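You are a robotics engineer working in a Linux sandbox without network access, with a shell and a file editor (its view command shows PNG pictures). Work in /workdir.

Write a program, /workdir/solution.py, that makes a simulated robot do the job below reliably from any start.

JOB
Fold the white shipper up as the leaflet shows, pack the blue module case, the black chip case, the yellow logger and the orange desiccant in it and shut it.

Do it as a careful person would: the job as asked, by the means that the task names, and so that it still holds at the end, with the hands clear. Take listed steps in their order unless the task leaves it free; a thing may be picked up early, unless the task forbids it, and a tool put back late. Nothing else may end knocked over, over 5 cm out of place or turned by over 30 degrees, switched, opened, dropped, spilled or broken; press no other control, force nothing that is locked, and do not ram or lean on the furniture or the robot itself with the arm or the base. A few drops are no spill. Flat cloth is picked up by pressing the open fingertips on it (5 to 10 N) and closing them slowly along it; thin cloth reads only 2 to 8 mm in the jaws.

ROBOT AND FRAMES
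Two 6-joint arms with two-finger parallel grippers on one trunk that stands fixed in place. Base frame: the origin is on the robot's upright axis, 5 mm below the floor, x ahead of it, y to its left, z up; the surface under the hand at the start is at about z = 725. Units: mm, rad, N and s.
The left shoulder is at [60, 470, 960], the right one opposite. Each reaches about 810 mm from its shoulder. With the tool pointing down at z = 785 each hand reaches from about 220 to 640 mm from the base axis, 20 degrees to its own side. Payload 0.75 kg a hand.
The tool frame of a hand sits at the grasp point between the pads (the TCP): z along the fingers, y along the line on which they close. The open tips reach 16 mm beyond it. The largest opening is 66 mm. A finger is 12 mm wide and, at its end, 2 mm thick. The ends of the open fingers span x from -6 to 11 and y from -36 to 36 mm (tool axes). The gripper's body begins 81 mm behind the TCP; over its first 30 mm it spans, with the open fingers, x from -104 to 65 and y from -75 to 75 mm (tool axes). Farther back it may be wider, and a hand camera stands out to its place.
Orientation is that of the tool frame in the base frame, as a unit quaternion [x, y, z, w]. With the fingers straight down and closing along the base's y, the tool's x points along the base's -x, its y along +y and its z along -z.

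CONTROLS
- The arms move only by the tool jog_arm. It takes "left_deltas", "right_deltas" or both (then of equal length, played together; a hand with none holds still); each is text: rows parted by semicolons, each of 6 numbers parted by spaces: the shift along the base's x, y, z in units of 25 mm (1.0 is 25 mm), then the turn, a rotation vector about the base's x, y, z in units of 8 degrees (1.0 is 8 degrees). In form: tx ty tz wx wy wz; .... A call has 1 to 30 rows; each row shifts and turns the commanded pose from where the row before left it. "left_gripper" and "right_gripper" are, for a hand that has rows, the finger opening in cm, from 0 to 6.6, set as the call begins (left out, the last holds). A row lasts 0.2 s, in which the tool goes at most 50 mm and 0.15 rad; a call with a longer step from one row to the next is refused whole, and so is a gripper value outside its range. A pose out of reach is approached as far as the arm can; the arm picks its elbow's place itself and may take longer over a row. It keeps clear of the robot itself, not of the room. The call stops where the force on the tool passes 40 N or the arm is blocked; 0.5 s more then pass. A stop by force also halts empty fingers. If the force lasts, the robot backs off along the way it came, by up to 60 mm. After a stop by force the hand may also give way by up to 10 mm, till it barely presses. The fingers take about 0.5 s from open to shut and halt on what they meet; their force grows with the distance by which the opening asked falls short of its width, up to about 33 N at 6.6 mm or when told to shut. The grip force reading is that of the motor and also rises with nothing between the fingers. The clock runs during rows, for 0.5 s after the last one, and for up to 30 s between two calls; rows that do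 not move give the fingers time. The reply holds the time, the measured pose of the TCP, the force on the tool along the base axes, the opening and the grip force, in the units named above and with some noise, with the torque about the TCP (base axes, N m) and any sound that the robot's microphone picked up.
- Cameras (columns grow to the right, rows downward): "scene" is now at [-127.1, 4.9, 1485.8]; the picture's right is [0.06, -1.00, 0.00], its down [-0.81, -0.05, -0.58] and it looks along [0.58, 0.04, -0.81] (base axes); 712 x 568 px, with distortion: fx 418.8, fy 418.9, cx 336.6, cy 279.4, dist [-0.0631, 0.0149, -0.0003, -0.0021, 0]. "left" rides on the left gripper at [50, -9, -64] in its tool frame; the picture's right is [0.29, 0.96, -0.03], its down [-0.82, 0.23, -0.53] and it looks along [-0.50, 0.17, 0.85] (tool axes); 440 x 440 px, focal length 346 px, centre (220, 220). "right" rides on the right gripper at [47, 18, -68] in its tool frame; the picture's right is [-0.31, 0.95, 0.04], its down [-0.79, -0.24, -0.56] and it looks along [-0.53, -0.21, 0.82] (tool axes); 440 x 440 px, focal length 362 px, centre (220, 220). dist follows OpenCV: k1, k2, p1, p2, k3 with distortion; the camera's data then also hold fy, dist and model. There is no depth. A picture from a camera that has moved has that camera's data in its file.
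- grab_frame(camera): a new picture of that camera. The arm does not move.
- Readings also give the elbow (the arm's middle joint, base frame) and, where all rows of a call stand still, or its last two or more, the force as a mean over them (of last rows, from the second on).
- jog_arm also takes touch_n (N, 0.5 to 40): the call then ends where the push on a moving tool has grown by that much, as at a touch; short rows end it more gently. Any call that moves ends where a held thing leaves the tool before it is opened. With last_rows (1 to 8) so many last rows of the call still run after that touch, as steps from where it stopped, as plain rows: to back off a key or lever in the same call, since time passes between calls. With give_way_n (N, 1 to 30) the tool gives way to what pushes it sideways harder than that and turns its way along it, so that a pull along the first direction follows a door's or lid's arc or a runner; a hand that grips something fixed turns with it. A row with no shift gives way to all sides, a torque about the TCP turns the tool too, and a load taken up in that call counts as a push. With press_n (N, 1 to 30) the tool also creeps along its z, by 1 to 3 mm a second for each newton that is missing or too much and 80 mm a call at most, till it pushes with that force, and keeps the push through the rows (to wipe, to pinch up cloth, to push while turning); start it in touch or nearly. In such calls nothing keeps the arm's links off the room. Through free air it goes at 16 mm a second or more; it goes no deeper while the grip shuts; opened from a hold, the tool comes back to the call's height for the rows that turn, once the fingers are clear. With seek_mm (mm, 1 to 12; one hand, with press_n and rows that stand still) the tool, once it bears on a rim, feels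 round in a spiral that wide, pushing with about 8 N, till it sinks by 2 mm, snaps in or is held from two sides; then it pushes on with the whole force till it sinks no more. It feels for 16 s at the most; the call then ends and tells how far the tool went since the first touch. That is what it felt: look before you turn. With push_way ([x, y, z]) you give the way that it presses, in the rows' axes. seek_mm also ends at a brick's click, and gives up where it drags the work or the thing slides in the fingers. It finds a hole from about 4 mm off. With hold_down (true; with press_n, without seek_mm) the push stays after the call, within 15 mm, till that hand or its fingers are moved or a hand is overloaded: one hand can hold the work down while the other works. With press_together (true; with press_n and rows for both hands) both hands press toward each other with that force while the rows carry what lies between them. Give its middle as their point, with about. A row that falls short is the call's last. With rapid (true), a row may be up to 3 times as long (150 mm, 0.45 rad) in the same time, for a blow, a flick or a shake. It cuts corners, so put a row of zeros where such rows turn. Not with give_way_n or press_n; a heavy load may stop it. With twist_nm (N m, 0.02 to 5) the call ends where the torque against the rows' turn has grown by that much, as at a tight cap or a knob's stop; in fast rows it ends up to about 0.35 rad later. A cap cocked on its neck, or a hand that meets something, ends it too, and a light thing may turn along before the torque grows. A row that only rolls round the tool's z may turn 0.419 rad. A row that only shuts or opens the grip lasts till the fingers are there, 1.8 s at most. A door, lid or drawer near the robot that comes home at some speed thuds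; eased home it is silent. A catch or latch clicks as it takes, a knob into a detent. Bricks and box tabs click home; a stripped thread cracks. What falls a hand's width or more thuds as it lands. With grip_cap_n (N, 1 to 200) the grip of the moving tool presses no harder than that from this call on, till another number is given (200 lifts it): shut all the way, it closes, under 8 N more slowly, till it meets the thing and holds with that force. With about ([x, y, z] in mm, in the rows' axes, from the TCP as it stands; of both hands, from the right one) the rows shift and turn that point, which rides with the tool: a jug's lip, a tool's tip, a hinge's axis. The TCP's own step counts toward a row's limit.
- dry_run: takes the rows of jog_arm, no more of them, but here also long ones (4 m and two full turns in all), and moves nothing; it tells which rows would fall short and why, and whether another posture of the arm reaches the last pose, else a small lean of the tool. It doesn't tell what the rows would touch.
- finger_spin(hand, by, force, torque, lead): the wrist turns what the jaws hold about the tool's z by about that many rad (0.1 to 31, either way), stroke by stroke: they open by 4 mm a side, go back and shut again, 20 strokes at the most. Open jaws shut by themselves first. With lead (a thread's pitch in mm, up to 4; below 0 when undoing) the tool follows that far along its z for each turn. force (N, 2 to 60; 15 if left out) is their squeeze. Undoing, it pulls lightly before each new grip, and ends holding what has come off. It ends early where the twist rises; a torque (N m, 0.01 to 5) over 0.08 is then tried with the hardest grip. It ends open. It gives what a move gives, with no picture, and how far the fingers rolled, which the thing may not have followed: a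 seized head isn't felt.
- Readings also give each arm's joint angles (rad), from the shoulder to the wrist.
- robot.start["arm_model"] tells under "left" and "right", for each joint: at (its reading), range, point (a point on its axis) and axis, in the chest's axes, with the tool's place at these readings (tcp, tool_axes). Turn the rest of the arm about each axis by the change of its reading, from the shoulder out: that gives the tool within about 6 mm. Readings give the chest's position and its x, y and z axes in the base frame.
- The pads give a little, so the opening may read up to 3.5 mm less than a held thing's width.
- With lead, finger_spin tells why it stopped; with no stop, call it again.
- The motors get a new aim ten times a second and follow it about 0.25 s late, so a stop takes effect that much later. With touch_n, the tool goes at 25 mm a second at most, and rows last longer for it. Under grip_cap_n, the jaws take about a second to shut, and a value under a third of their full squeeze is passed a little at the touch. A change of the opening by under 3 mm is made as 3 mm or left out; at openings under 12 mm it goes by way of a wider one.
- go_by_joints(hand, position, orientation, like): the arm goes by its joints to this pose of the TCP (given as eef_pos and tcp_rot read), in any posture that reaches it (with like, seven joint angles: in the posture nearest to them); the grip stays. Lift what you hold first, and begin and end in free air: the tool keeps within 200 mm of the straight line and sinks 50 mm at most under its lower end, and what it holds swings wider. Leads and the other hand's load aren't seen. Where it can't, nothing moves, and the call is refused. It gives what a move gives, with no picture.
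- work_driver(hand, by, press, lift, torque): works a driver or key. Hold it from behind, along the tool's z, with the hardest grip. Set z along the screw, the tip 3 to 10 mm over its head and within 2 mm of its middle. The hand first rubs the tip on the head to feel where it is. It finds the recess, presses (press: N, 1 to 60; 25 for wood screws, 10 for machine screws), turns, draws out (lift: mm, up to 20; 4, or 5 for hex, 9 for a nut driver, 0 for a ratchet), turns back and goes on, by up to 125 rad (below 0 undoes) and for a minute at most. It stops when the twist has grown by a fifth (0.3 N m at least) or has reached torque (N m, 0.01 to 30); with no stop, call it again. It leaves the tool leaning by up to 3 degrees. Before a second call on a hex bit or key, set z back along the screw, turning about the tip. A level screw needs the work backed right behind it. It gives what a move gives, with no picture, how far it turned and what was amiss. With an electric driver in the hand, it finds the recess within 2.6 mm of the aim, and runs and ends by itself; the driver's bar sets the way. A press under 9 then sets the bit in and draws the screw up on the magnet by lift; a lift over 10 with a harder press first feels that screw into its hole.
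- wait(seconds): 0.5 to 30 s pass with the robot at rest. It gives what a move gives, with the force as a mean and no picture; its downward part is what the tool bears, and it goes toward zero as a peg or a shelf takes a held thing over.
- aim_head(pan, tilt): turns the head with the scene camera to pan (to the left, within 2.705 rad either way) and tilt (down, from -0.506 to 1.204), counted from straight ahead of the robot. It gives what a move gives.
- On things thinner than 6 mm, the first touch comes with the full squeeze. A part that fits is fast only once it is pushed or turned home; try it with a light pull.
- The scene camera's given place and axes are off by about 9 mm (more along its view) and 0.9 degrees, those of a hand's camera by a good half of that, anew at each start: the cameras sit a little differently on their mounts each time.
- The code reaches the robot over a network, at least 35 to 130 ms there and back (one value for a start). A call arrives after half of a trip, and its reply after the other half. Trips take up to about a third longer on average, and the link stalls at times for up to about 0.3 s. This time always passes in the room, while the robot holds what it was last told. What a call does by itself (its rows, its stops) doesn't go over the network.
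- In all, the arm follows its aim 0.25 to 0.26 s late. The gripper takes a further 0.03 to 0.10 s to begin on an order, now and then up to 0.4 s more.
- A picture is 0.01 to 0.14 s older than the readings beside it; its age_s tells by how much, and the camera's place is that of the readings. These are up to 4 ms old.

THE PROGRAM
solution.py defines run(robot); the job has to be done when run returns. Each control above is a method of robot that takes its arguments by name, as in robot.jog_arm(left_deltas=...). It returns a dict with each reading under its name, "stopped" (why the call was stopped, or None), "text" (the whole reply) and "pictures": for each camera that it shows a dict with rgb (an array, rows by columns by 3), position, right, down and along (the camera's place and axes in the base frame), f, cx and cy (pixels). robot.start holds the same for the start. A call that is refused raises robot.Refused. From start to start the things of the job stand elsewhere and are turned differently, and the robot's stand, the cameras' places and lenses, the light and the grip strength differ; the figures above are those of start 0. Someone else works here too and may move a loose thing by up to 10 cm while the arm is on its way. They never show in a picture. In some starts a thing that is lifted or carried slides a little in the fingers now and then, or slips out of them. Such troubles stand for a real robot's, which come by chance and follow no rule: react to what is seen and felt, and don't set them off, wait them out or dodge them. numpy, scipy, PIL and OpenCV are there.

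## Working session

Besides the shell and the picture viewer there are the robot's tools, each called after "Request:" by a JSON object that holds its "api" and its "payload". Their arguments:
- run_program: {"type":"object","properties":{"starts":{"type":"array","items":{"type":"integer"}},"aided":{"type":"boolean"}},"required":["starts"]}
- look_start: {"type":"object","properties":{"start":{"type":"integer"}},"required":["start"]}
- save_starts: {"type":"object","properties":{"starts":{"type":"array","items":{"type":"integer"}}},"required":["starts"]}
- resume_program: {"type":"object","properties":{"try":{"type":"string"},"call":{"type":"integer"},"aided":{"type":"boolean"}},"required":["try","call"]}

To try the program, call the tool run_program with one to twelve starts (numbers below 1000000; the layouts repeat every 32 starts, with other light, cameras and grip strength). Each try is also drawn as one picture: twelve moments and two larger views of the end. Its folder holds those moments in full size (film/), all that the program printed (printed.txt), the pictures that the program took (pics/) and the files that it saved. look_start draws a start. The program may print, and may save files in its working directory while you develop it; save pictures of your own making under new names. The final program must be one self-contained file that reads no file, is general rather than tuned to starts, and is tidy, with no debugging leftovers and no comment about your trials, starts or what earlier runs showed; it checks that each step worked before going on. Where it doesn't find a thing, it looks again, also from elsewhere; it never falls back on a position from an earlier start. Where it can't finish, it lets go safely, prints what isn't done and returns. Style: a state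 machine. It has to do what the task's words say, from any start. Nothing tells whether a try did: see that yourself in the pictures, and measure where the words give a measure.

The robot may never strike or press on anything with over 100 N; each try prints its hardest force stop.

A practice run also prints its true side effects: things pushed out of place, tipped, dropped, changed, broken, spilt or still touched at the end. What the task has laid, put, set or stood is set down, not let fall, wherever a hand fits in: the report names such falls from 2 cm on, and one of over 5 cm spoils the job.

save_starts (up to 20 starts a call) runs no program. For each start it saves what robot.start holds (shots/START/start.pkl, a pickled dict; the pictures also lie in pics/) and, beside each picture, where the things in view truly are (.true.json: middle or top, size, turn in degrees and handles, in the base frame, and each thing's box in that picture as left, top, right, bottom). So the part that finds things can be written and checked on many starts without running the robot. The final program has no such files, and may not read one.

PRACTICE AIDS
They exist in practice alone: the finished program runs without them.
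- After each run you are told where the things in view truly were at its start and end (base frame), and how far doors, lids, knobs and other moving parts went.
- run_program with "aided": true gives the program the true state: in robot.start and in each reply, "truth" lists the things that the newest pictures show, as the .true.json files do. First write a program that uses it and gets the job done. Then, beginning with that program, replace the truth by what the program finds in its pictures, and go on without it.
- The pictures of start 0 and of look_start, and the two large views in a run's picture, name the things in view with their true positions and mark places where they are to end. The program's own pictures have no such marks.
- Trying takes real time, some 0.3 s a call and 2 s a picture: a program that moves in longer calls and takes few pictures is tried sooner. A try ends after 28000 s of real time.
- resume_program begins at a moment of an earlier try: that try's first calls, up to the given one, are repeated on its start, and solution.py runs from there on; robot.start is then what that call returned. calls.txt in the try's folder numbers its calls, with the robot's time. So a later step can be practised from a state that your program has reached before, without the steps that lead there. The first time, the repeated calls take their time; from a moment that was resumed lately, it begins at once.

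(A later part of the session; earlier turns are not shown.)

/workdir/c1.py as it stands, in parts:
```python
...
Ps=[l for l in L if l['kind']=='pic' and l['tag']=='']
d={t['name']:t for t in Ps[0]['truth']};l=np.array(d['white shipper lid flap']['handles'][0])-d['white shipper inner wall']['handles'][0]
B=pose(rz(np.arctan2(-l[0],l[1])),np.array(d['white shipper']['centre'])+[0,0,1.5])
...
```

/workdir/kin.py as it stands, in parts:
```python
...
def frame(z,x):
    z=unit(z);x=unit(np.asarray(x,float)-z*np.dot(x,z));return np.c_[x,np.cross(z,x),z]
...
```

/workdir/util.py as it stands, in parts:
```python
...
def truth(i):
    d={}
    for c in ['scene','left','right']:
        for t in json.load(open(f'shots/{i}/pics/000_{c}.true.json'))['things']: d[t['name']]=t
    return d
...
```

View /workdir/v/b.png

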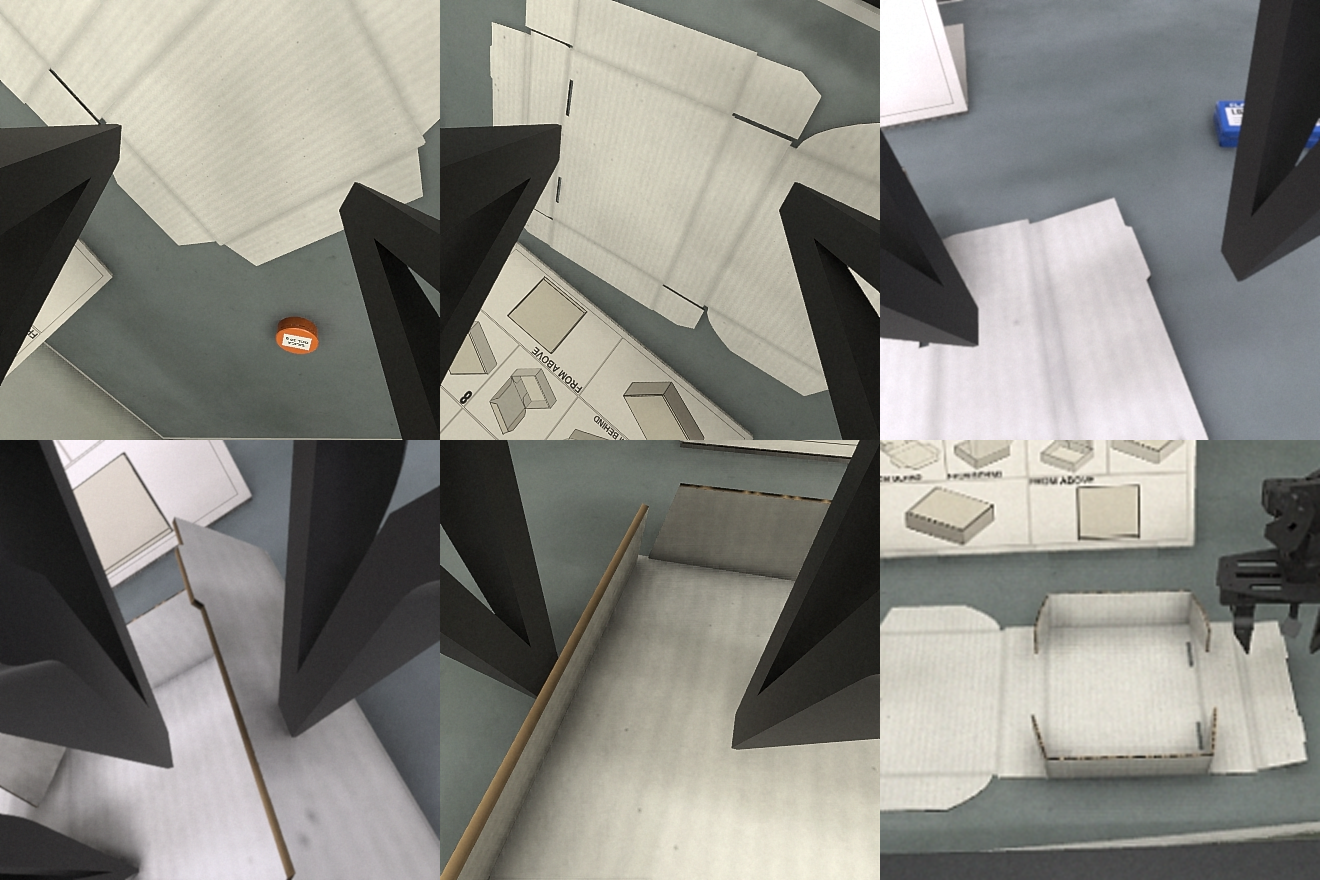

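```bash
cd /workdir
mkdir -p src && cat > build.sh <<'E'
#!/bin/bash
cd /workdir; cat src/[0-9]*.py > prog.py
E
chmod +x build.sh
cat > src/1_kin.py <<'E'
"""Folds the white shipper, packs four things into it and shuts it.

Lengths are in mm. Angles of folds and of the hand's lean are in degrees, joint angles in rad.
"""
import itertools
from collections import namedtuple

import cv2
import numpy as np
from scipy.ndimage import map_coordinates
from scipy.optimize import brentq, least_squares
from scipy.spatial.transform import Rotation

rad, deg, norm = np.radians, np.degrees, np.linalg.norm


class Setback(Exception):
    """A step did not go as planned."""


# ---------------------------------------------------------------- geometry

def sin(a):
    return np.sin(rad(a))


def cos(a):
    return np.cos(rad(a))


def unit(v):
    return v / np.maximum(norm(v, axis=-1, keepdims=True), 1e-9)


def turn(vector):
    return Rotation.from_rotvec(vector).as_matrix()


def turn_between(a, b):
    return Rotation.from_matrix(b[:3, :3] @ a[:3, :3].T).as_rotvec()


def ry(a):
    c, s = np.cos(a), np.sin(a)
    return np.array([[c, 0, s], [0, 1, 0], [-s, 0, c]])


def rz(a):
    c, s = np.cos(a), np.sin(a)
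    return np.array([[c, -s, 0], [s, c, 0], [0, 0, 1]])


def pose(axes, place):
    out = np.eye(4)
    out[:3, :3], out[:3, 3] = axes, place
    return out


def shift(x=0, y=0, z=0):
    return pose(np.eye(3), (x, y, z))


def nudge(six):
    return pose(turn(six[3:]), six[:3])


def inv(a):
    return pose(a[:3, :3].T, -a[:3, :3].T @ a[:3, 3])


def apply(a, points):
    return np.asarray(points, float) @ a[:3, :3].T + a[:3, 3]


def between(a, b, t):
    return pose(turn(t * turn_between(a, b)) @ a[:3, :3], a[:3, 3] + t * (b[:3, 3] - a[:3, 3]))


def line(a, b, step, angle=0.11):
    """The poses after a up to b, at most a step and an angle apart."""
    n = int(np.ceil(max(1, norm(b[:3, 3] - a[:3, 3]) / step, norm(turn_between(a, b)) / angle)))
    return [between(a, b, (i + 1) / n) for i in range(n)]


def ramp(a, b, step):
    """The values after a up to b, at most a step apart."""
    n = max(1, int(np.ceil(np.max(np.abs(np.subtract(b, a))) / step)))
    return list(np.linspace(a, b, n + 1)[1:])


def tool(place, lean, toward, heading):
    """A pose of the fingertips: the wrist leans toward an azimuth, the tool's x has a heading."""
    down = rz(rad(heading)) @ np.diag([1, -1, -1])
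    return pose(turn(rad(lean) * np.array([-sin(toward), cos(toward), 0])) @ down, place)


def corners(*spans):
    return np.array(list(itertools.product(*spans)), float)


# ---------------------------------------------------------------- the arms

SIDE = {'left': 1, 'right': -1}
UPPER_ARM, CRANK, FOREARM, HAND = 305.85, 0.1959, 300.0, 215.7
TIP = shift(z=16)
LOW = np.array([-3.054, -1.815, 0.035, -3.054, -1.832, -3.054])
HIGH = np.array([3.054, 1.2217, 3.106, 3.054, 2.199, 3.054])
FINGER = np.vstack([corners([-5, 9], [0, 2], [0]), corners([-26, 17], [4, 23], [-51]),
                    corners([-32, 20], [5, 26], [-80])])
HAND_PARTS = [corners([-38, 16], [-75, 75], [-115, -88]), corners([15, 65], [-28, 28], [-110, -78]),
              corners([-42, 25], [-25, 25], [-236, -100]), corners([-106, -40], [-25, 25], [-165, -110])]


def shoulder(name):
    return np.array([60.0, 470 * SIDE[name], 960])


def chain(name, q):
    """A point on each joint's axis, the axes and the pose of the fingertips."""
    s, root = -SIDE[name], shoulder(name)
    swing = rz(s * q[0])
    fore = swing @ ry(q[1] + q[2])
    rolled = fore @ rz(s * q[3])
    axes = rolled @ ry(q[4]) @ rz(s * q[5])
    elbow = root + swing @ ry(q[1] + CRANK)[:, 2] * UPPER_ARM
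    wrist = elbow + fore[:, 2] * FOREARM
    return (np.array([root, root, elbow, wrist, wrist, wrist]),
            np.array([[0, 0, s], swing[:, 1], swing[:, 1], s * fore[:, 2], rolled[:, 1], s * axes[:, 2]]),
            pose(axes, wrist + HAND * axes[:, 2]))


def forward(name, q):
    return chain(name, q)[2]


def backward(name, tip):
    """The joint angles for a pose of the fingertips, or None beyond the arm's reach."""
    s, d = -SIDE[name], tip[:3, 3] - HAND * tip[:3, 2] - shoulder(name)
    c = (d @ d - UPPER_ARM ** 2 - FOREARM ** 2) / (2 * UPPER_ARM * FOREARM)
    if abs(c) > 1:
        return None
    bend, swing = np.arccos(c), np.arctan2(d[1], d[0])
    pitch = np.arctan2(norm(d[:2]), d[2]) - np.arctan2(FOREARM * np.sin(bend), UPPER_ARM + FOREARM * c)
    m = (rz(swing) @ ry(pitch + bend)).T @ tip[:3, :3]
    return np.array([s * swing, pitch - CRANK, bend + CRANK, s * np.arctan2(m[1, 2], m[0, 2]),
                     np.arccos(np.clip(m[2, 2], -1, 1)), s * np.arctan2(m[2, 1], -m[2, 0])])


def weight_torques(points, axes, tip):
    """What the arm's own weight asks of each joint, in N m."""
    root, elbow, wrist = points[1:4]
    masses = [(1, 0.79, root + 0.7 * (elbow - root)), (2, 0.32, elbow + 0.35 * (wrist - elbow)),
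              (3, 0.41, elbow + 0.84 * (wrist - elbow)), (4, 0.115, apply(tip, [0, 0, -169])),
              (5, 0.705, apply(tip, [-20, 0, -109]))]
    torques = np.zeros(6)
    for link, mass, centre in masses:
        torques[:link + 1] += (np.cross(centre - points, [0, 0, -9.81e-3 * mass]) * axes).sum(1)[:link + 1]
    return torques


def arm_parts(name, q, width):
    """The corners of convex pieces that enclose an arm: fingers, hand, forearm, upper arm."""
    points, _, tip = chain(name, q)
    fingers = [(FINGER + [0, width / 2, 0]) * [1, s, 1] for s in (1, -1)]
    cube = corners(*[[-35, 35]] * 3)
    links = [np.vstack([cube + points[i], cube + points[i + 1]]) for i in (2, 1)]
    return [apply(tip, part) for part in fingers + HAND_PARTS] + links


E
cat > src/2_model.py <<'E'
# ---------------------------------------------------------------- the shipper
# Its frame lies on the table under the middle of the bottom, with y toward the lid and x away
# from the robot. Where the lid lies to the right the frame is a mirror image and the hands swap.

CARD = 3.0
Panel = namedtuple('Panel', 'parent hinge out outline')


def make_panels():
    """Each panel's parent, a point of its crease, the azimuth in which it lies and its outline."""
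    def whole(half):
        return np.array(half + [(-x, y) for x, y in half[::-1]], float)

    panels = {
        'bottom': Panel(None, (0, 0), 0, whole([(101.5, -86.6), (101.5, 86.5)])),
        'front wall': Panel('bottom', (0, -86.6), -90, whole([(103, -135.6), (103, -86.6)])),
        'wall top': Panel('front wall', (0, -135.6), -90, whole([(99, -142.5), (99, -135.6)])),
        'inner wall': Panel('wall top', (0, -142.5), -90, whole([(96, -190.2), (99, -142.5)])),
        'back wall': Panel('bottom', (0, 86.5), 90, whole([(101, 86.5), (101, 135.7)])),
        'lid': Panel('back wall', (0, 135.7), 90, whole([(97, 135.7), (97, 298.5)])),
        'flap': Panel('lid', (0, 298.5), 90, whole([(92.2, 298.5), (80.7, 338.9)]))}
    for end, s in (('far', 1), ('near', -1)):
        side = end + ' side'
        for name, parent, hinge, out, outline in (
                ('side', 'bottom', (101.5, 0), 90 - 90 * s,
                 [(101.5, -83.2), (150.4, -83.2), (150.4, 83.2), (101.5, 83.2)]),
                ('front ear', side, (0, -83.2), -90,
                 [(104.7, -83.2), (104.7, -143.7), (138.7, -143.7), (148.5, -124), (148.5, -83.2)]),
                ('back ear', side, (0, 83.2), 90,
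                 [(148.5, 83.2), (148.5, 119), (138.5, 138.7), (104.7, 138.7), (104.7, 83.2)]),
                ('wing', 'lid', (97, 0), 90 - 90 * s,
                 [(97, 138), (108.1, 143.9), (120.3, 155.2), (130.3, 170.5), (138, 186.4),
                  (138.2, 275.4), (97, 291.8)]),
                ('tab', 'inner wall', (0, -190.2), -90,
                 [(40, -193.2), (72, -193.2), (73, -190.2), (39, -190.2)])):
            panels[f'{end} {name}'] = Panel(parent, (s * hinge[0], hinge[1]), out,
                                            (np.array(outline) * [s, 1])[::s])
    return panels


PANELS = make_panels()
NAMES = list(PANELS)


def panel_poses(folds):
    """Where each panel is, for the given angles of the creases."""
    poses = {None: np.eye(4)}
    for name, p in PANELS.items():
        poses[name] = poses[p.parent]
        if folds.get(name):
            axes = rz(rad(p.out)) @ ry(-rad(folds[name])) @ rz(-rad(p.out))
            hinge = np.r_[p.hinge, CARD / 2]
            poses[name] = poses[name] @ pose(axes, hinge - axes @ hinge)
    return poses


def within(outline, points):
    """Which points lie in a convex, anticlockwise outline."""
    along = np.roll(outline, -1, 0) - outline
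    outward = np.c_[along[:, 1], -along[:, 0]]
    return (points[..., :2] @ outward.T <= (outline * outward).sum(1)).all(-1)


def make_rim(spacing=5):
    """Points along the panels' borders: panel number, place, outward normal, whether it is a cut."""
    rows = []
    for k, p in enumerate(PANELS.values()):
        for a, b in zip(p.outline, np.roll(p.outline, -1, 0)):
            n, t = int(norm(b - a) / spacing), unit(b - a)
            rows += [(k, np.r_[a + (b - a) * i / n, CARD / 2], (t[1], -t[0], 0)) for i in range(1, n)]
    panel, place, normal = map(np.array, zip(*rows))
    cut = ~np.any([within(p.outline, place + normal) for p in PANELS.values()], 0)
    return panel, place, normal, cut


RIM = make_rim()


def folded(folds, panel, points, weight=1):
    """Points (or, with weight 0, directions) of the flat blank as they lie in the folded one."""
    poses = panel_poses(folds)
    stack = np.array([poses[name] for name in NAMES])[panel]
    return np.einsum('nij,nj->ni', stack[:, :3, :3], points) + weight * stack[:, :3, 3]


def first_card(folds, eye, points):
    """How far beyond each point a ray from the eye first meets card."""
    poses, nearest = panel_poses(folds), np.full(points.shape[:-1], np.inf)
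    for name, p in PANELS.items():
        start = apply(inv(poses[name]), eye)
        rays = (points - eye) @ poses[name][:3, :3]
        t = (CARD / 2 - start[2]) / (rays[..., 2] + 1e-9)
        hit = (t > 0) & within(p.outline, start + t[..., None] * rays)
        nearest = np.where(hit, np.minimum(nearest, t), nearest)
    return (nearest - 1) * norm(points - eye, axis=-1)


class Edges:
    """The borders that show from an eye: steps from card to table, or dark cuts before card."""

    def __init__(self, folds, eye, focal, only=NAMES):
        chosen = np.isin(RIM[0], [NAMES.index(name) for name in only])
        panel, flat, normal, cut = (column[chosen] for column in RIM)
        place, normal = folded(folds, panel, flat), folded(folds, panel, normal, 0)
        up = folded(folds, panel, flat * 0 + [0, 0, 1], 0)
        sight = unit(eye - place)
        pixel = norm(eye - place, axis=1) / focal
        facing, tilt = (normal * sight).sum(1), (up * sight).sum(1)
        across = unit(normal * np.abs(tilt)[:, None] - up * (facing * np.sign(tilt))[:, None])
        wide = 2 + 2 * pixel[:, None]
        here, inner, near, outer = first_card(folds, eye, np.array(
            [place, place - wide * across, place + 2 * across, place + (1 + wide) * across]))
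        step = np.isinf(near) & np.isinf(outer)
        dark = np.isfinite(near) & np.isfinite(outer) & cut & (facing > 0.3) & (place[:, 2] > 6)
        keep = (here > -3) & np.isfinite(inner) & (step | dark)
        flat[:, 2] += step * np.sign(tilt) * CARD / 2
        self.panel, self.flat, self.across, self.step = panel[keep], flat[keep], across[keep], step[keep]
        self.breadth = np.where(step, 1, 1.3 + facing * CARD / 2 / pixel)[keep]
        self.place = self.placed(folds)

    def placed(self, folds):
        return folded(folds, self.panel, self.flat)


E
cat > src/3_vision.py <<'E'
# ---------------------------------------------------------------- seeing

class View:
    """A picture, the pose of its camera and the part of it that the robot does not cover."""

    def __init__(self, picture, camera, parts, slack):
        self.rgb, self.camera = np.asarray(picture['rgb']), camera
        self.focal = np.array([picture['f'], picture.get('fy') or picture['f']])
        self.centre = np.array([picture['cx'], picture['cy']]) - 0.5
        self.lens = np.array(picture.get('dist', np.zeros(5)), float)
        self.gray = cv2.GaussianBlur(self.rgb.min(2).astype(np.float32), (0, 0), 0.6) + 5
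        free = np.zeros(self.gray.shape, np.uint8)
        free[4:-4, 4:-4] = 1
        for part in parts:
            points = apply(inv(camera), (part[:, None] + corners(*[[-slack, slack]] * 3)).reshape(-1, 3))
            ahead = points[points[:, 2] > 10]
            if len(ahead) > 2:
                cv2.fillConvexPoly(free, cv2.convexHull(self.pixels(ahead).astype(np.int32)), 0)
        self.free = free > 0

    def pixels(self, points):
        """Where points of the camera's frame show."""
        x, y = np.moveaxis(points[..., :2] / np.maximum(points[..., 2:], 1), -1, 0)
        if self.lens.any():
            k1, k2, p1, p2, k3 = self.lens
            x, y = x.clip(-2, 2), y.clip(-2, 2)
            r = np.minimum(x * x + y * y, 3)
            k = 1 + r * (k1 + r * (k2 + r * k3))
            x, y = x * k + 2 * p1 * x * y + p2 * (r + 2 * x * x), y * k + 2 * p2 * x * y + p1 * (r + 2 * y * y)
        return np.stack([x, y], -1) * self.focal + self.centre

    def cells(self, pixels):
        rows, columns = self.gray.shape
        whole = np.rint(pixels).astype(int)
        return whole[..., 1].clip(0, rows - 1), whole[..., 0].clip(0, columns - 1)

    def edges(self, seen, folds, only=NAMES):
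        """The shipper's borders, where `seen` is its pose in the camera's frame."""
        return Edges(folds, inv(seen)[:3, 3], self.focal[0], only)

    def best(self, candidates, edges, play):
        """The candidate for `seen` that has most card inside the outline and table outside it."""
        some = np.flatnonzero(edges.step)[::3]
        band = np.array([edges.place[some] + s * play * edges.across[some] for s in (-1, 1)]).reshape(-1, 3)
        level, scores = np.log(cv2.GaussianBlur(self.gray, (0, 0), 1.5)), []
        for batch in np.array_split(candidates, len(candidates) // 1000 + 1):
            cells = self.cells(self.pixels(band @ batch[:, :3, :3].transpose(0, 2, 1) + batch[:, None, :3, 3]))
            inside, outside = np.split(level[cells], 2, 1)
            free = np.logical_and(*np.split(self.free[cells], 2, 1))
            scores.append(((inside - outside).clip(-0.2, 0.35) * free).sum(1))
        return candidates[np.concatenate(scores).argmax()]

    def match(self, seen, edges, reach):
        """For each border point: the edge's pixel, its normal, whether it was found, whether it is in view."""
        at = self.pixels(apply(seen, edges.place))
        normal = unit(self.pixels(apply(seen, edges.place + edges.across)) - at)
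        offsets = np.arange(-reach, reach + 0.01, 0.2)
        gray = []
        for side in (-1, 0, 1):
            p = at[:, None] + (offsets + side * edges.breadth[:, None])[..., None] * normal[:, None]
            gray.append(map_coordinates(self.gray, [p[..., 1], p[..., 0]], order=3, prefilter=False))
        inner, middle, outer = gray
        strength = np.where(edges.step[:, None], inner - outer,
                            (inner + outer) / 2 - middle - 0.3 * np.abs(inner - outer))
        peak = (strength * (1 - 0.3 * (offsets / max(reach, 5)) ** 2)).argmax(1)
        found = at + offsets[peak][:, None] * normal
        shown = self.free[self.cells(at)] & self.free[self.cells(found)]
        clear = strength.max(1) > np.where(edges.step, 0.07, 0.035) * middle.max(1)
        return found, normal, shown & clear & (peak > 0) & (peak < len(offsets) - 1), shown

    def misfit(self, seen, folds, reach):
        """A function of `seen` and the folds: the borders' distances from the edges found near them."""
        edges = self.edges(seen, folds)
        found, normal, good, _ = self.match(seen, edges, reach)

        def distances(other, other_folds=None):
            place = edges.place if other_folds is None else edges.placed(other_folds)
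            return ((self.pixels(apply(other, place[good])) - found[good]) * normal[good]).sum(1)
        return distances

    def support(self, seen, folds, only=NAMES, reach=1.4):
        """How many border points lie on an edge, and how many are in view."""
        edges = self.edges(seen, folds, only)
        return tuple(mask.sum() for mask in self.match(seen, edges, reach)[2:])

    def from_above(self, image, middle, span, height, scale):
        """An image of this view, laid out on a level plane: rows along x, columns along y."""
        x, y = np.meshgrid(*[np.arange(m - s, m + s, scale) for m, s in zip(middle, span)], indexing='ij')
        at = self.pixels(apply(inv(self.camera), np.stack([x, y, x * 0 + height], -1))).astype(np.float32)
        return cv2.remap(image, at[..., 0], at[..., 1], cv2.INTER_LINEAR)


def solve(residuals, start, noise):
    """A robust fit of unknowns that are each expected within 1 of zero."""
    def cost(x):
        r = residuals(x) / noise
        return np.r_[np.sign(r) * np.sqrt(np.log1p(r * r)), x]
    return least_squares(cost, start, method='lm', xtol=1e-4, ftol=1e-5).x


def slides(xs, ys, yaws):
    """Every combination of shifts and turns in the table's plane."""
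    grid = corners(xs, ys, rad(yaws))
    out = np.tile(np.eye(4), (len(grid), 1, 1))
    out[:, :3, :3], out[:, :2, 3] = turn(grid * [0, 0, 1]), grid[:, :2]
    return out


def around(half, step):
    return np.arange(-half, half + step / 2, step)


def fit_shipper(view, frame, folds, loose=()):
    """Refines the shipper's place on the table and the angles of the loose creases."""
    def state(x):
        angles = {name: folds[name] + 5 * d for name, d in zip(loose, x[3:])}
        return frame @ pose(rz(0.04 * x[2]), [8 * x[0], 8 * x[1], 0]), {**folds, **angles}

    def seen(x):
        placed, angles = state(x)
        return inv(view.camera) @ placed, angles

    x = np.zeros(3 + len(loose))
    for reach in (4, 2, 1.4):
        distances = view.misfit(*seen(x), reach)
        x = solve(lambda x: distances(*seen(x)), x, reach / 3)
    return state(x)


def search_shipper(view, frame, folds, span, yaws):
    """Looks for the shipper round a place, first roughly and then finely."""
    seen = inv(view.camera) @ frame
    seen = view.best(seen @ slides(around(span[0], 14), around(span[1], 14), yaws), view.edges(seen, folds), 14)
    seen = view.best(seen @ slides(around(16, 4), around(16, 4), around(6, 1)), view.edges(seen, folds), 5)
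    return fit_shipper(view, view.camera @ seen, folds)[0]


def find_fold(view, frame, folds, name, low, high):
    """The angle of one crease at which its panel's borders lie best on edges."""
    angles, scores = np.arange(low, high + 1, 2.0), []
    for angle in angles:
        found, shown = view.support(inv(view.camera) @ frame, {**folds, name: angle}, [name], 1.0)
        scores.append(found / (shown + 4) - abs(angle - folds[name]) / 400)
    return angles[np.argmax(scores)]


def find_camera(view, frame):
    """The pose of a hand's camera, from the flat blank's outline in its picture."""
    seen = inv(view.camera) @ frame
    grid = corners(around(0.18, 0.015), around(0.18, 0.015), around(0.15, 0.03))
    turns = np.tile(np.eye(4), (len(grid), 1, 1))
    turns[:, :3, :3] = turn(grid)
    seen = view.best(turns @ seen, view.edges(seen, {}), 7)
    x, spread = np.zeros(6), np.repeat([20, 0.06], 3)
    for reach in (14, 8, 4, 2):
        distances = view.misfit(nudge(x * spread) @ seen, {}, reach)
        x = solve(lambda x: distances(nudge(x * spread) @ seen), x, reach / 4)
    return frame @ inv(nudge(x * spread) @ seen)


E
./build.sh; cat util.py; cat > t2.py <<'E'
from prog import *
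import util,time
np.set_printoptions(precision=1,suppress=True,linewidth=170)
camT=lambda p:pose(Rotation.from_matrix(np.c_[p['right'],p['down'],p['along']]).as_matrix(),p['position'])
for i in range(32):
    r=util.start(i);p=r['pictures']['scene'];t=util.truth(i)['white shipper'];t0=time.time()
    parts=sum([arm_parts(h,np.delete(r[h+'_joint angles'],2),66) for h in SIDE],[])
    v=View(p,camT(p),parts,15)
    B=search_shipper(v,shift(410,0,722),{},(170,280),np.arange(0,360,6))
    print(i,B[:2,3]-t['centre'][:2],round((deg(np.arctan2(B[1,0],B[0,0]))-t['yaw']+180)%360-180,1),*v.support(inv(v.camera)@B,{},reach=2),round(time.time()-t0,1),r['head pan, tilt'],round(p['f']))
E
python3 t2.py
```

```text
import json,pickle,numpy as np
def truth(i):
    d={}
    for c in ['scene','left','right']:
        for t in json.load(open(f'shots/{i}/pics/000_{c}.true.json'))['things']: d[t['name']]=t
    return d
def start(i): return pickle.load(open(f'shots/{i}/start.pkl','rb'))
0 [23.5  4.3] 0.4 149 277 0.6 [0.061, 0.951] 419
1 [  7.  -30.5] 0.6 242 242 0.7 [-0.017, 0.888] 327
2 [3.5 7.7] 0.4 174 247 0.6 [0.066, 0.935] 359
3 [ 19.7 -17.9] -1.2 192 276 0.6 [0.089, 0.88] 340
4 [ 1.4 -6.2] 0.5 167 277 0.7 [-0.127, 0.77] 366
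5 [ 4.7 -3.7] -1.3 134 238 0.6 [0.105, 0.887] 379
6 [-5.9 27.5] -0.3 229 230 0.7 [-0.035, 0.826] 391
7 [-4.5  4.7] 0.2 254 254 0.6 [-0.026, 0.913] 415
8 [17.6 10.5] -1.2 168 226 0.6 [-0.065, 0.874] 367
9 [ 7.8 19.2] 0.4 232 245 0.7 [-0.045, 0.843] 320
10 [0.  6.7] 0.9 243 243 0.7 [-0.133, 0.789] 360
11 [ 11.  -15.4] -0.3 223 223 0.7 [0.068, 0.799] 394
12 [ 8.9 -1.7] -0.3 221 276 0.7 [-0.068, 0.97] 308
13 [0.8 0.2] 0.9 222 260 0.6 [-0.07, 1.016] 305
14 [12.8 -0.1] 0.9 129 260 0.7 [0.066, 0.766] 370
15 [  5.2 -11.6] 0.8 175 259 0.6 [0.152, 1.183] 346
16 [-8.1 -8.3] -1.1 259 259 0.6 [0.016, 0.876] 346
17 [-9.6 -8.9] -0.1 209 255 0.7 [-0.068, 0.935] 323
18 [20.   2.2] -0.9 166 252 0.6 [0.19, 1.023] 400
19 [-2.4  9.2] 0.4 205 276 0.6 [0.002, 1.07] 305
20 [ 7.3 -5.7] 0.3 236 240 0.7 [0.072, 1.045] 421
21 [-12.9  -0.2] 0.7 149 275 0.7 [0.101, 0.908] 359
22 [-12.2  -9.2] -0.8 244 244 0.7 [-0.099, 1.007] 412
23 [-13.8   7.7] -0.2 191 276 0.6 [0.251, 1.002] 359
24 [-1.8 22.2] 0.5 203 229 0.7 [0.202, 0.782] 373
25 [-11.    7.9] -0.9 190 248 0.6 [0.051, 0.831] 352
26 [10.7 12. ] -0.7 179 276 0.7 [-0.042, 1.012] 330
27 [ -9.7 -18.8] 0.2 203 277 0.6 [0.016, 1.072] 390
28 [ -17.4 -141.9] -178.0 149 277 0.7 [-0.271, 0.99] 386
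29 [-9.2  1.7] 0.6 164 253 0.6 [0.183, 0.852] 366
30 [-16.5 -19.2] 0.4 129 276 0.7 [0.145, 0.89] 333
31 [ 0.7 -3.4] 0.3 227 275 0.6 [-0.072, 1.038] 385
```

```bash
cd /workdir && ls && cat build.sh && cat src/1_kin.py
```

```text
__pycache__
build.sh
c1.py
c2.py
c3.py
c4.py
c5.py
dev0.py
dev1.py
dev2.py
dry.py
geo.py
kin.py
last.sh
mont.py
o1.py
o2.py
pics
prog.py
runs
shots
sol_d.py
solution.py
src
start0
t1.py
t2.py
util.py
v
vis0.py
#!/bin/bash
cd /workdir; cat src/[0-9]*.py > prog.py
"""Folds the white shipper, packs four things into it and shuts it.

Lengths are in mm. Angles of folds and of the hand's lean are in degrees, joint angles in rad.
"""
import itertools
from collections import namedtuple

import cv2
import numpy as np
from scipy.ndimage import map_coordinates
from scipy.optimize import brentq, least_squares
from scipy.spatial.transform import Rotation

rad, deg, norm = np.radians, np.degrees, np.linalg.norm


class Setback(Exception):
    """A step did not go as planned."""


# ---------------------------------------------------------------- geometry

def sin(a):
    return np.sin(rad(a))


def cos(a):
    return np.cos(rad(a))


def unit(v):
    return v / np.maximum(norm(v, axis=-1, keepdims=True), 1e-9)


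def turn(vector):
    return Rotation.from_rotvec(vector).as_matrix()


def turn_between(a, b):
    return Rotation.from_matrix(b[:3, :3] @ a[:3, :3].T).as_rotvec()


def ry(a):
    c, s = np.cos(a), np.sin(a)
    return np.array([[c, 0, s], [0, 1, 0], [-s, 0, c]])


def rz(a):
    c, s = np.cos(a), np.sin(a)
    return np.array([[c, -s, 0], [s, c, 0], [0, 0, 1]])


def pose(axes, place):
    out = np.eye(4)
    out[:3, :3], out[:3, 3] = axes, place
    return out


def shift(x=0, y=0, z=0):
    return pose(np.eye(3), (x, y, z))


def nudge(six):
    return pose(turn(six[3:]), six[:3])


def inv(a):
    return pose(a[:3, :3].T, -a[:3, :3].T @ a[:3, 3])


def apply(a, points):
    return np.asarray(points, float) @ a[:3, :3].T + a[:3, 3]


def between(a, b, t):
    return pose(turn(t * turn_between(a, b)) @ a[:3, :3], a[:3, 3] + t * (b[:3, 3] - a[:3, 3]))


def line(a, b, step, angle=0.11):
    """The poses after a up to b, at most a step and an angle apart."""
    n = int(np.ceil(max(1, norm(b[:3, 3] - a[:3, 3]) / step, norm(turn_between(a, b)) / angle)))
    return [between(a, b, (i + 1) / n) for i in range(n)]


def ramp(a, b, step):
    """The values after a up to b, at most a step apart."""
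    n = max(1, int(np.ceil(np.max(np.abs(np.subtract(b, a))) / step)))
    return list(np.linspace(a, b, n + 1)[1:])


def tool(place, lean, toward, heading):
    """A pose of the fingertips: the wrist leans toward an azimuth, the tool's x has a heading."""
    down = rz(rad(heading)) @ np.diag([1, -1, -1])
    return pose(turn(rad(lean) * np.array([-sin(toward), cos(toward), 0])) @ down, place)


def corners(*spans):
    return np.array(list(itertools.product(*spans)), float)


# ---------------------------------------------------------------- the arms

SIDE = {'left': 1, 'right': -1}
UPPER_ARM, CRANK, FOREARM, HAND = 305.85, 0.1959, 300.0, 215.7
TIP = shift(z=16)
LOW = np.array([-3.054, -1.815, 0.035, -3.054, -1.832, -3.054])
HIGH = np.array([3.054, 1.2217, 3.106, 3.054, 2.199, 3.054])
FINGER = np.vstack([corners([-5, 9], [0, 2], [0]), corners([-26, 17], [4, 23], [-51]),
                    corners([-32, 20], [5, 26], [-80])])
HAND_PARTS = [corners([-38, 16], [-75, 75], [-115, -88]), corners([15, 65], [-28, 28], [-110, -78]),
              corners([-42, 25], [-25, 25], [-236, -100]), corners([-106, -40], [-25, 25], [-165, -110])]


def shoulder(name):
    return np.array([60.0, 470 * SIDE[name], 960])


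def chain(name, q):
    """A point on each joint's axis, the axes and the pose of the fingertips."""
    s, root = -SIDE[name], shoulder(name)
    swing = rz(s * q[0])
    fore = swing @ ry(q[1] + q[2])
    rolled = fore @ rz(s * q[3])
    axes = rolled @ ry(q[4]) @ rz(s * q[5])
    elbow = root + swing @ ry(q[1] + CRANK)[:, 2] * UPPER_ARM
    wrist = elbow + fore[:, 2] * FOREARM
    return (np.array([root, root, elbow, wrist, wrist, wrist]),
            np.array([[0, 0, s], swing[:, 1], swing[:, 1], s * fore[:, 2], rolled[:, 1], s * axes[:, 2]]),
            pose(axes, wrist + HAND * axes[:, 2]))


def forward(name, q):
    return chain(name, q)[2]


def backward(name, tip):
    """The joint angles for a pose of the fingertips, or None beyond the arm's reach."""
    s, d = -SIDE[name], tip[:3, 3] - HAND * tip[:3, 2] - shoulder(name)
    c = (d @ d - UPPER_ARM ** 2 - FOREARM ** 2) / (2 * UPPER_ARM * FOREARM)
    if abs(c) > 1:
        return None
    bend, swing = np.arccos(c), np.arctan2(d[1], d[0])
    pitch = np.arctan2(norm(d[:2]), d[2]) - np.arctan2(FOREARM * np.sin(bend), UPPER_ARM + FOREARM * c)
    m = (rz(swing) @ ry(pitch + bend)).T @ tip[:3, :3]
    return np.array([s * swing, pitch - CRANK, bend + CRANK, s * np.arctan2(m[1, 2], m[0, 2]),
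                     np.arccos(np.clip(m[2, 2], -1, 1)), s * np.arctan2(m[2, 1], -m[2, 0])])


def weight_torques(points, axes, tip):
    """What the arm's own weight asks of each joint, in N m."""
    root, elbow, wrist = points[1:4]
    masses = [(1, 0.79, root + 0.7 * (elbow - root)), (2, 0.32, elbow + 0.35 * (wrist - elbow)),
              (3, 0.41, elbow + 0.84 * (wrist - elbow)), (4, 0.115, apply(tip, [0, 0, -169])),
              (5, 0.705, apply(tip, [-20, 0, -109]))]
    torques = np.zeros(6)
    for link, mass, centre in masses:
        torques[:link + 1] += (np.cross(centre - points, [0, 0, -9.81e-3 * mass]) * axes).sum(1)[:link + 1]
    return torques


def arm_parts(name, q, width):
    """The corners of convex pieces that enclose an arm: fingers, hand, forearm, upper arm."""
    points, _, tip = chain(name, q)
    fingers = [(FINGER + [0, width / 2, 0]) * [1, s, 1] for s in (1, -1)]
    cube = corners(*[[-35, 35]] * 3)
    links = [np.vstack([cube + points[i], cube + points[i + 1]]) for i in (2, 1)]
    return [apply(tip, part) for part in fingers + HAND_PARTS] + links
```

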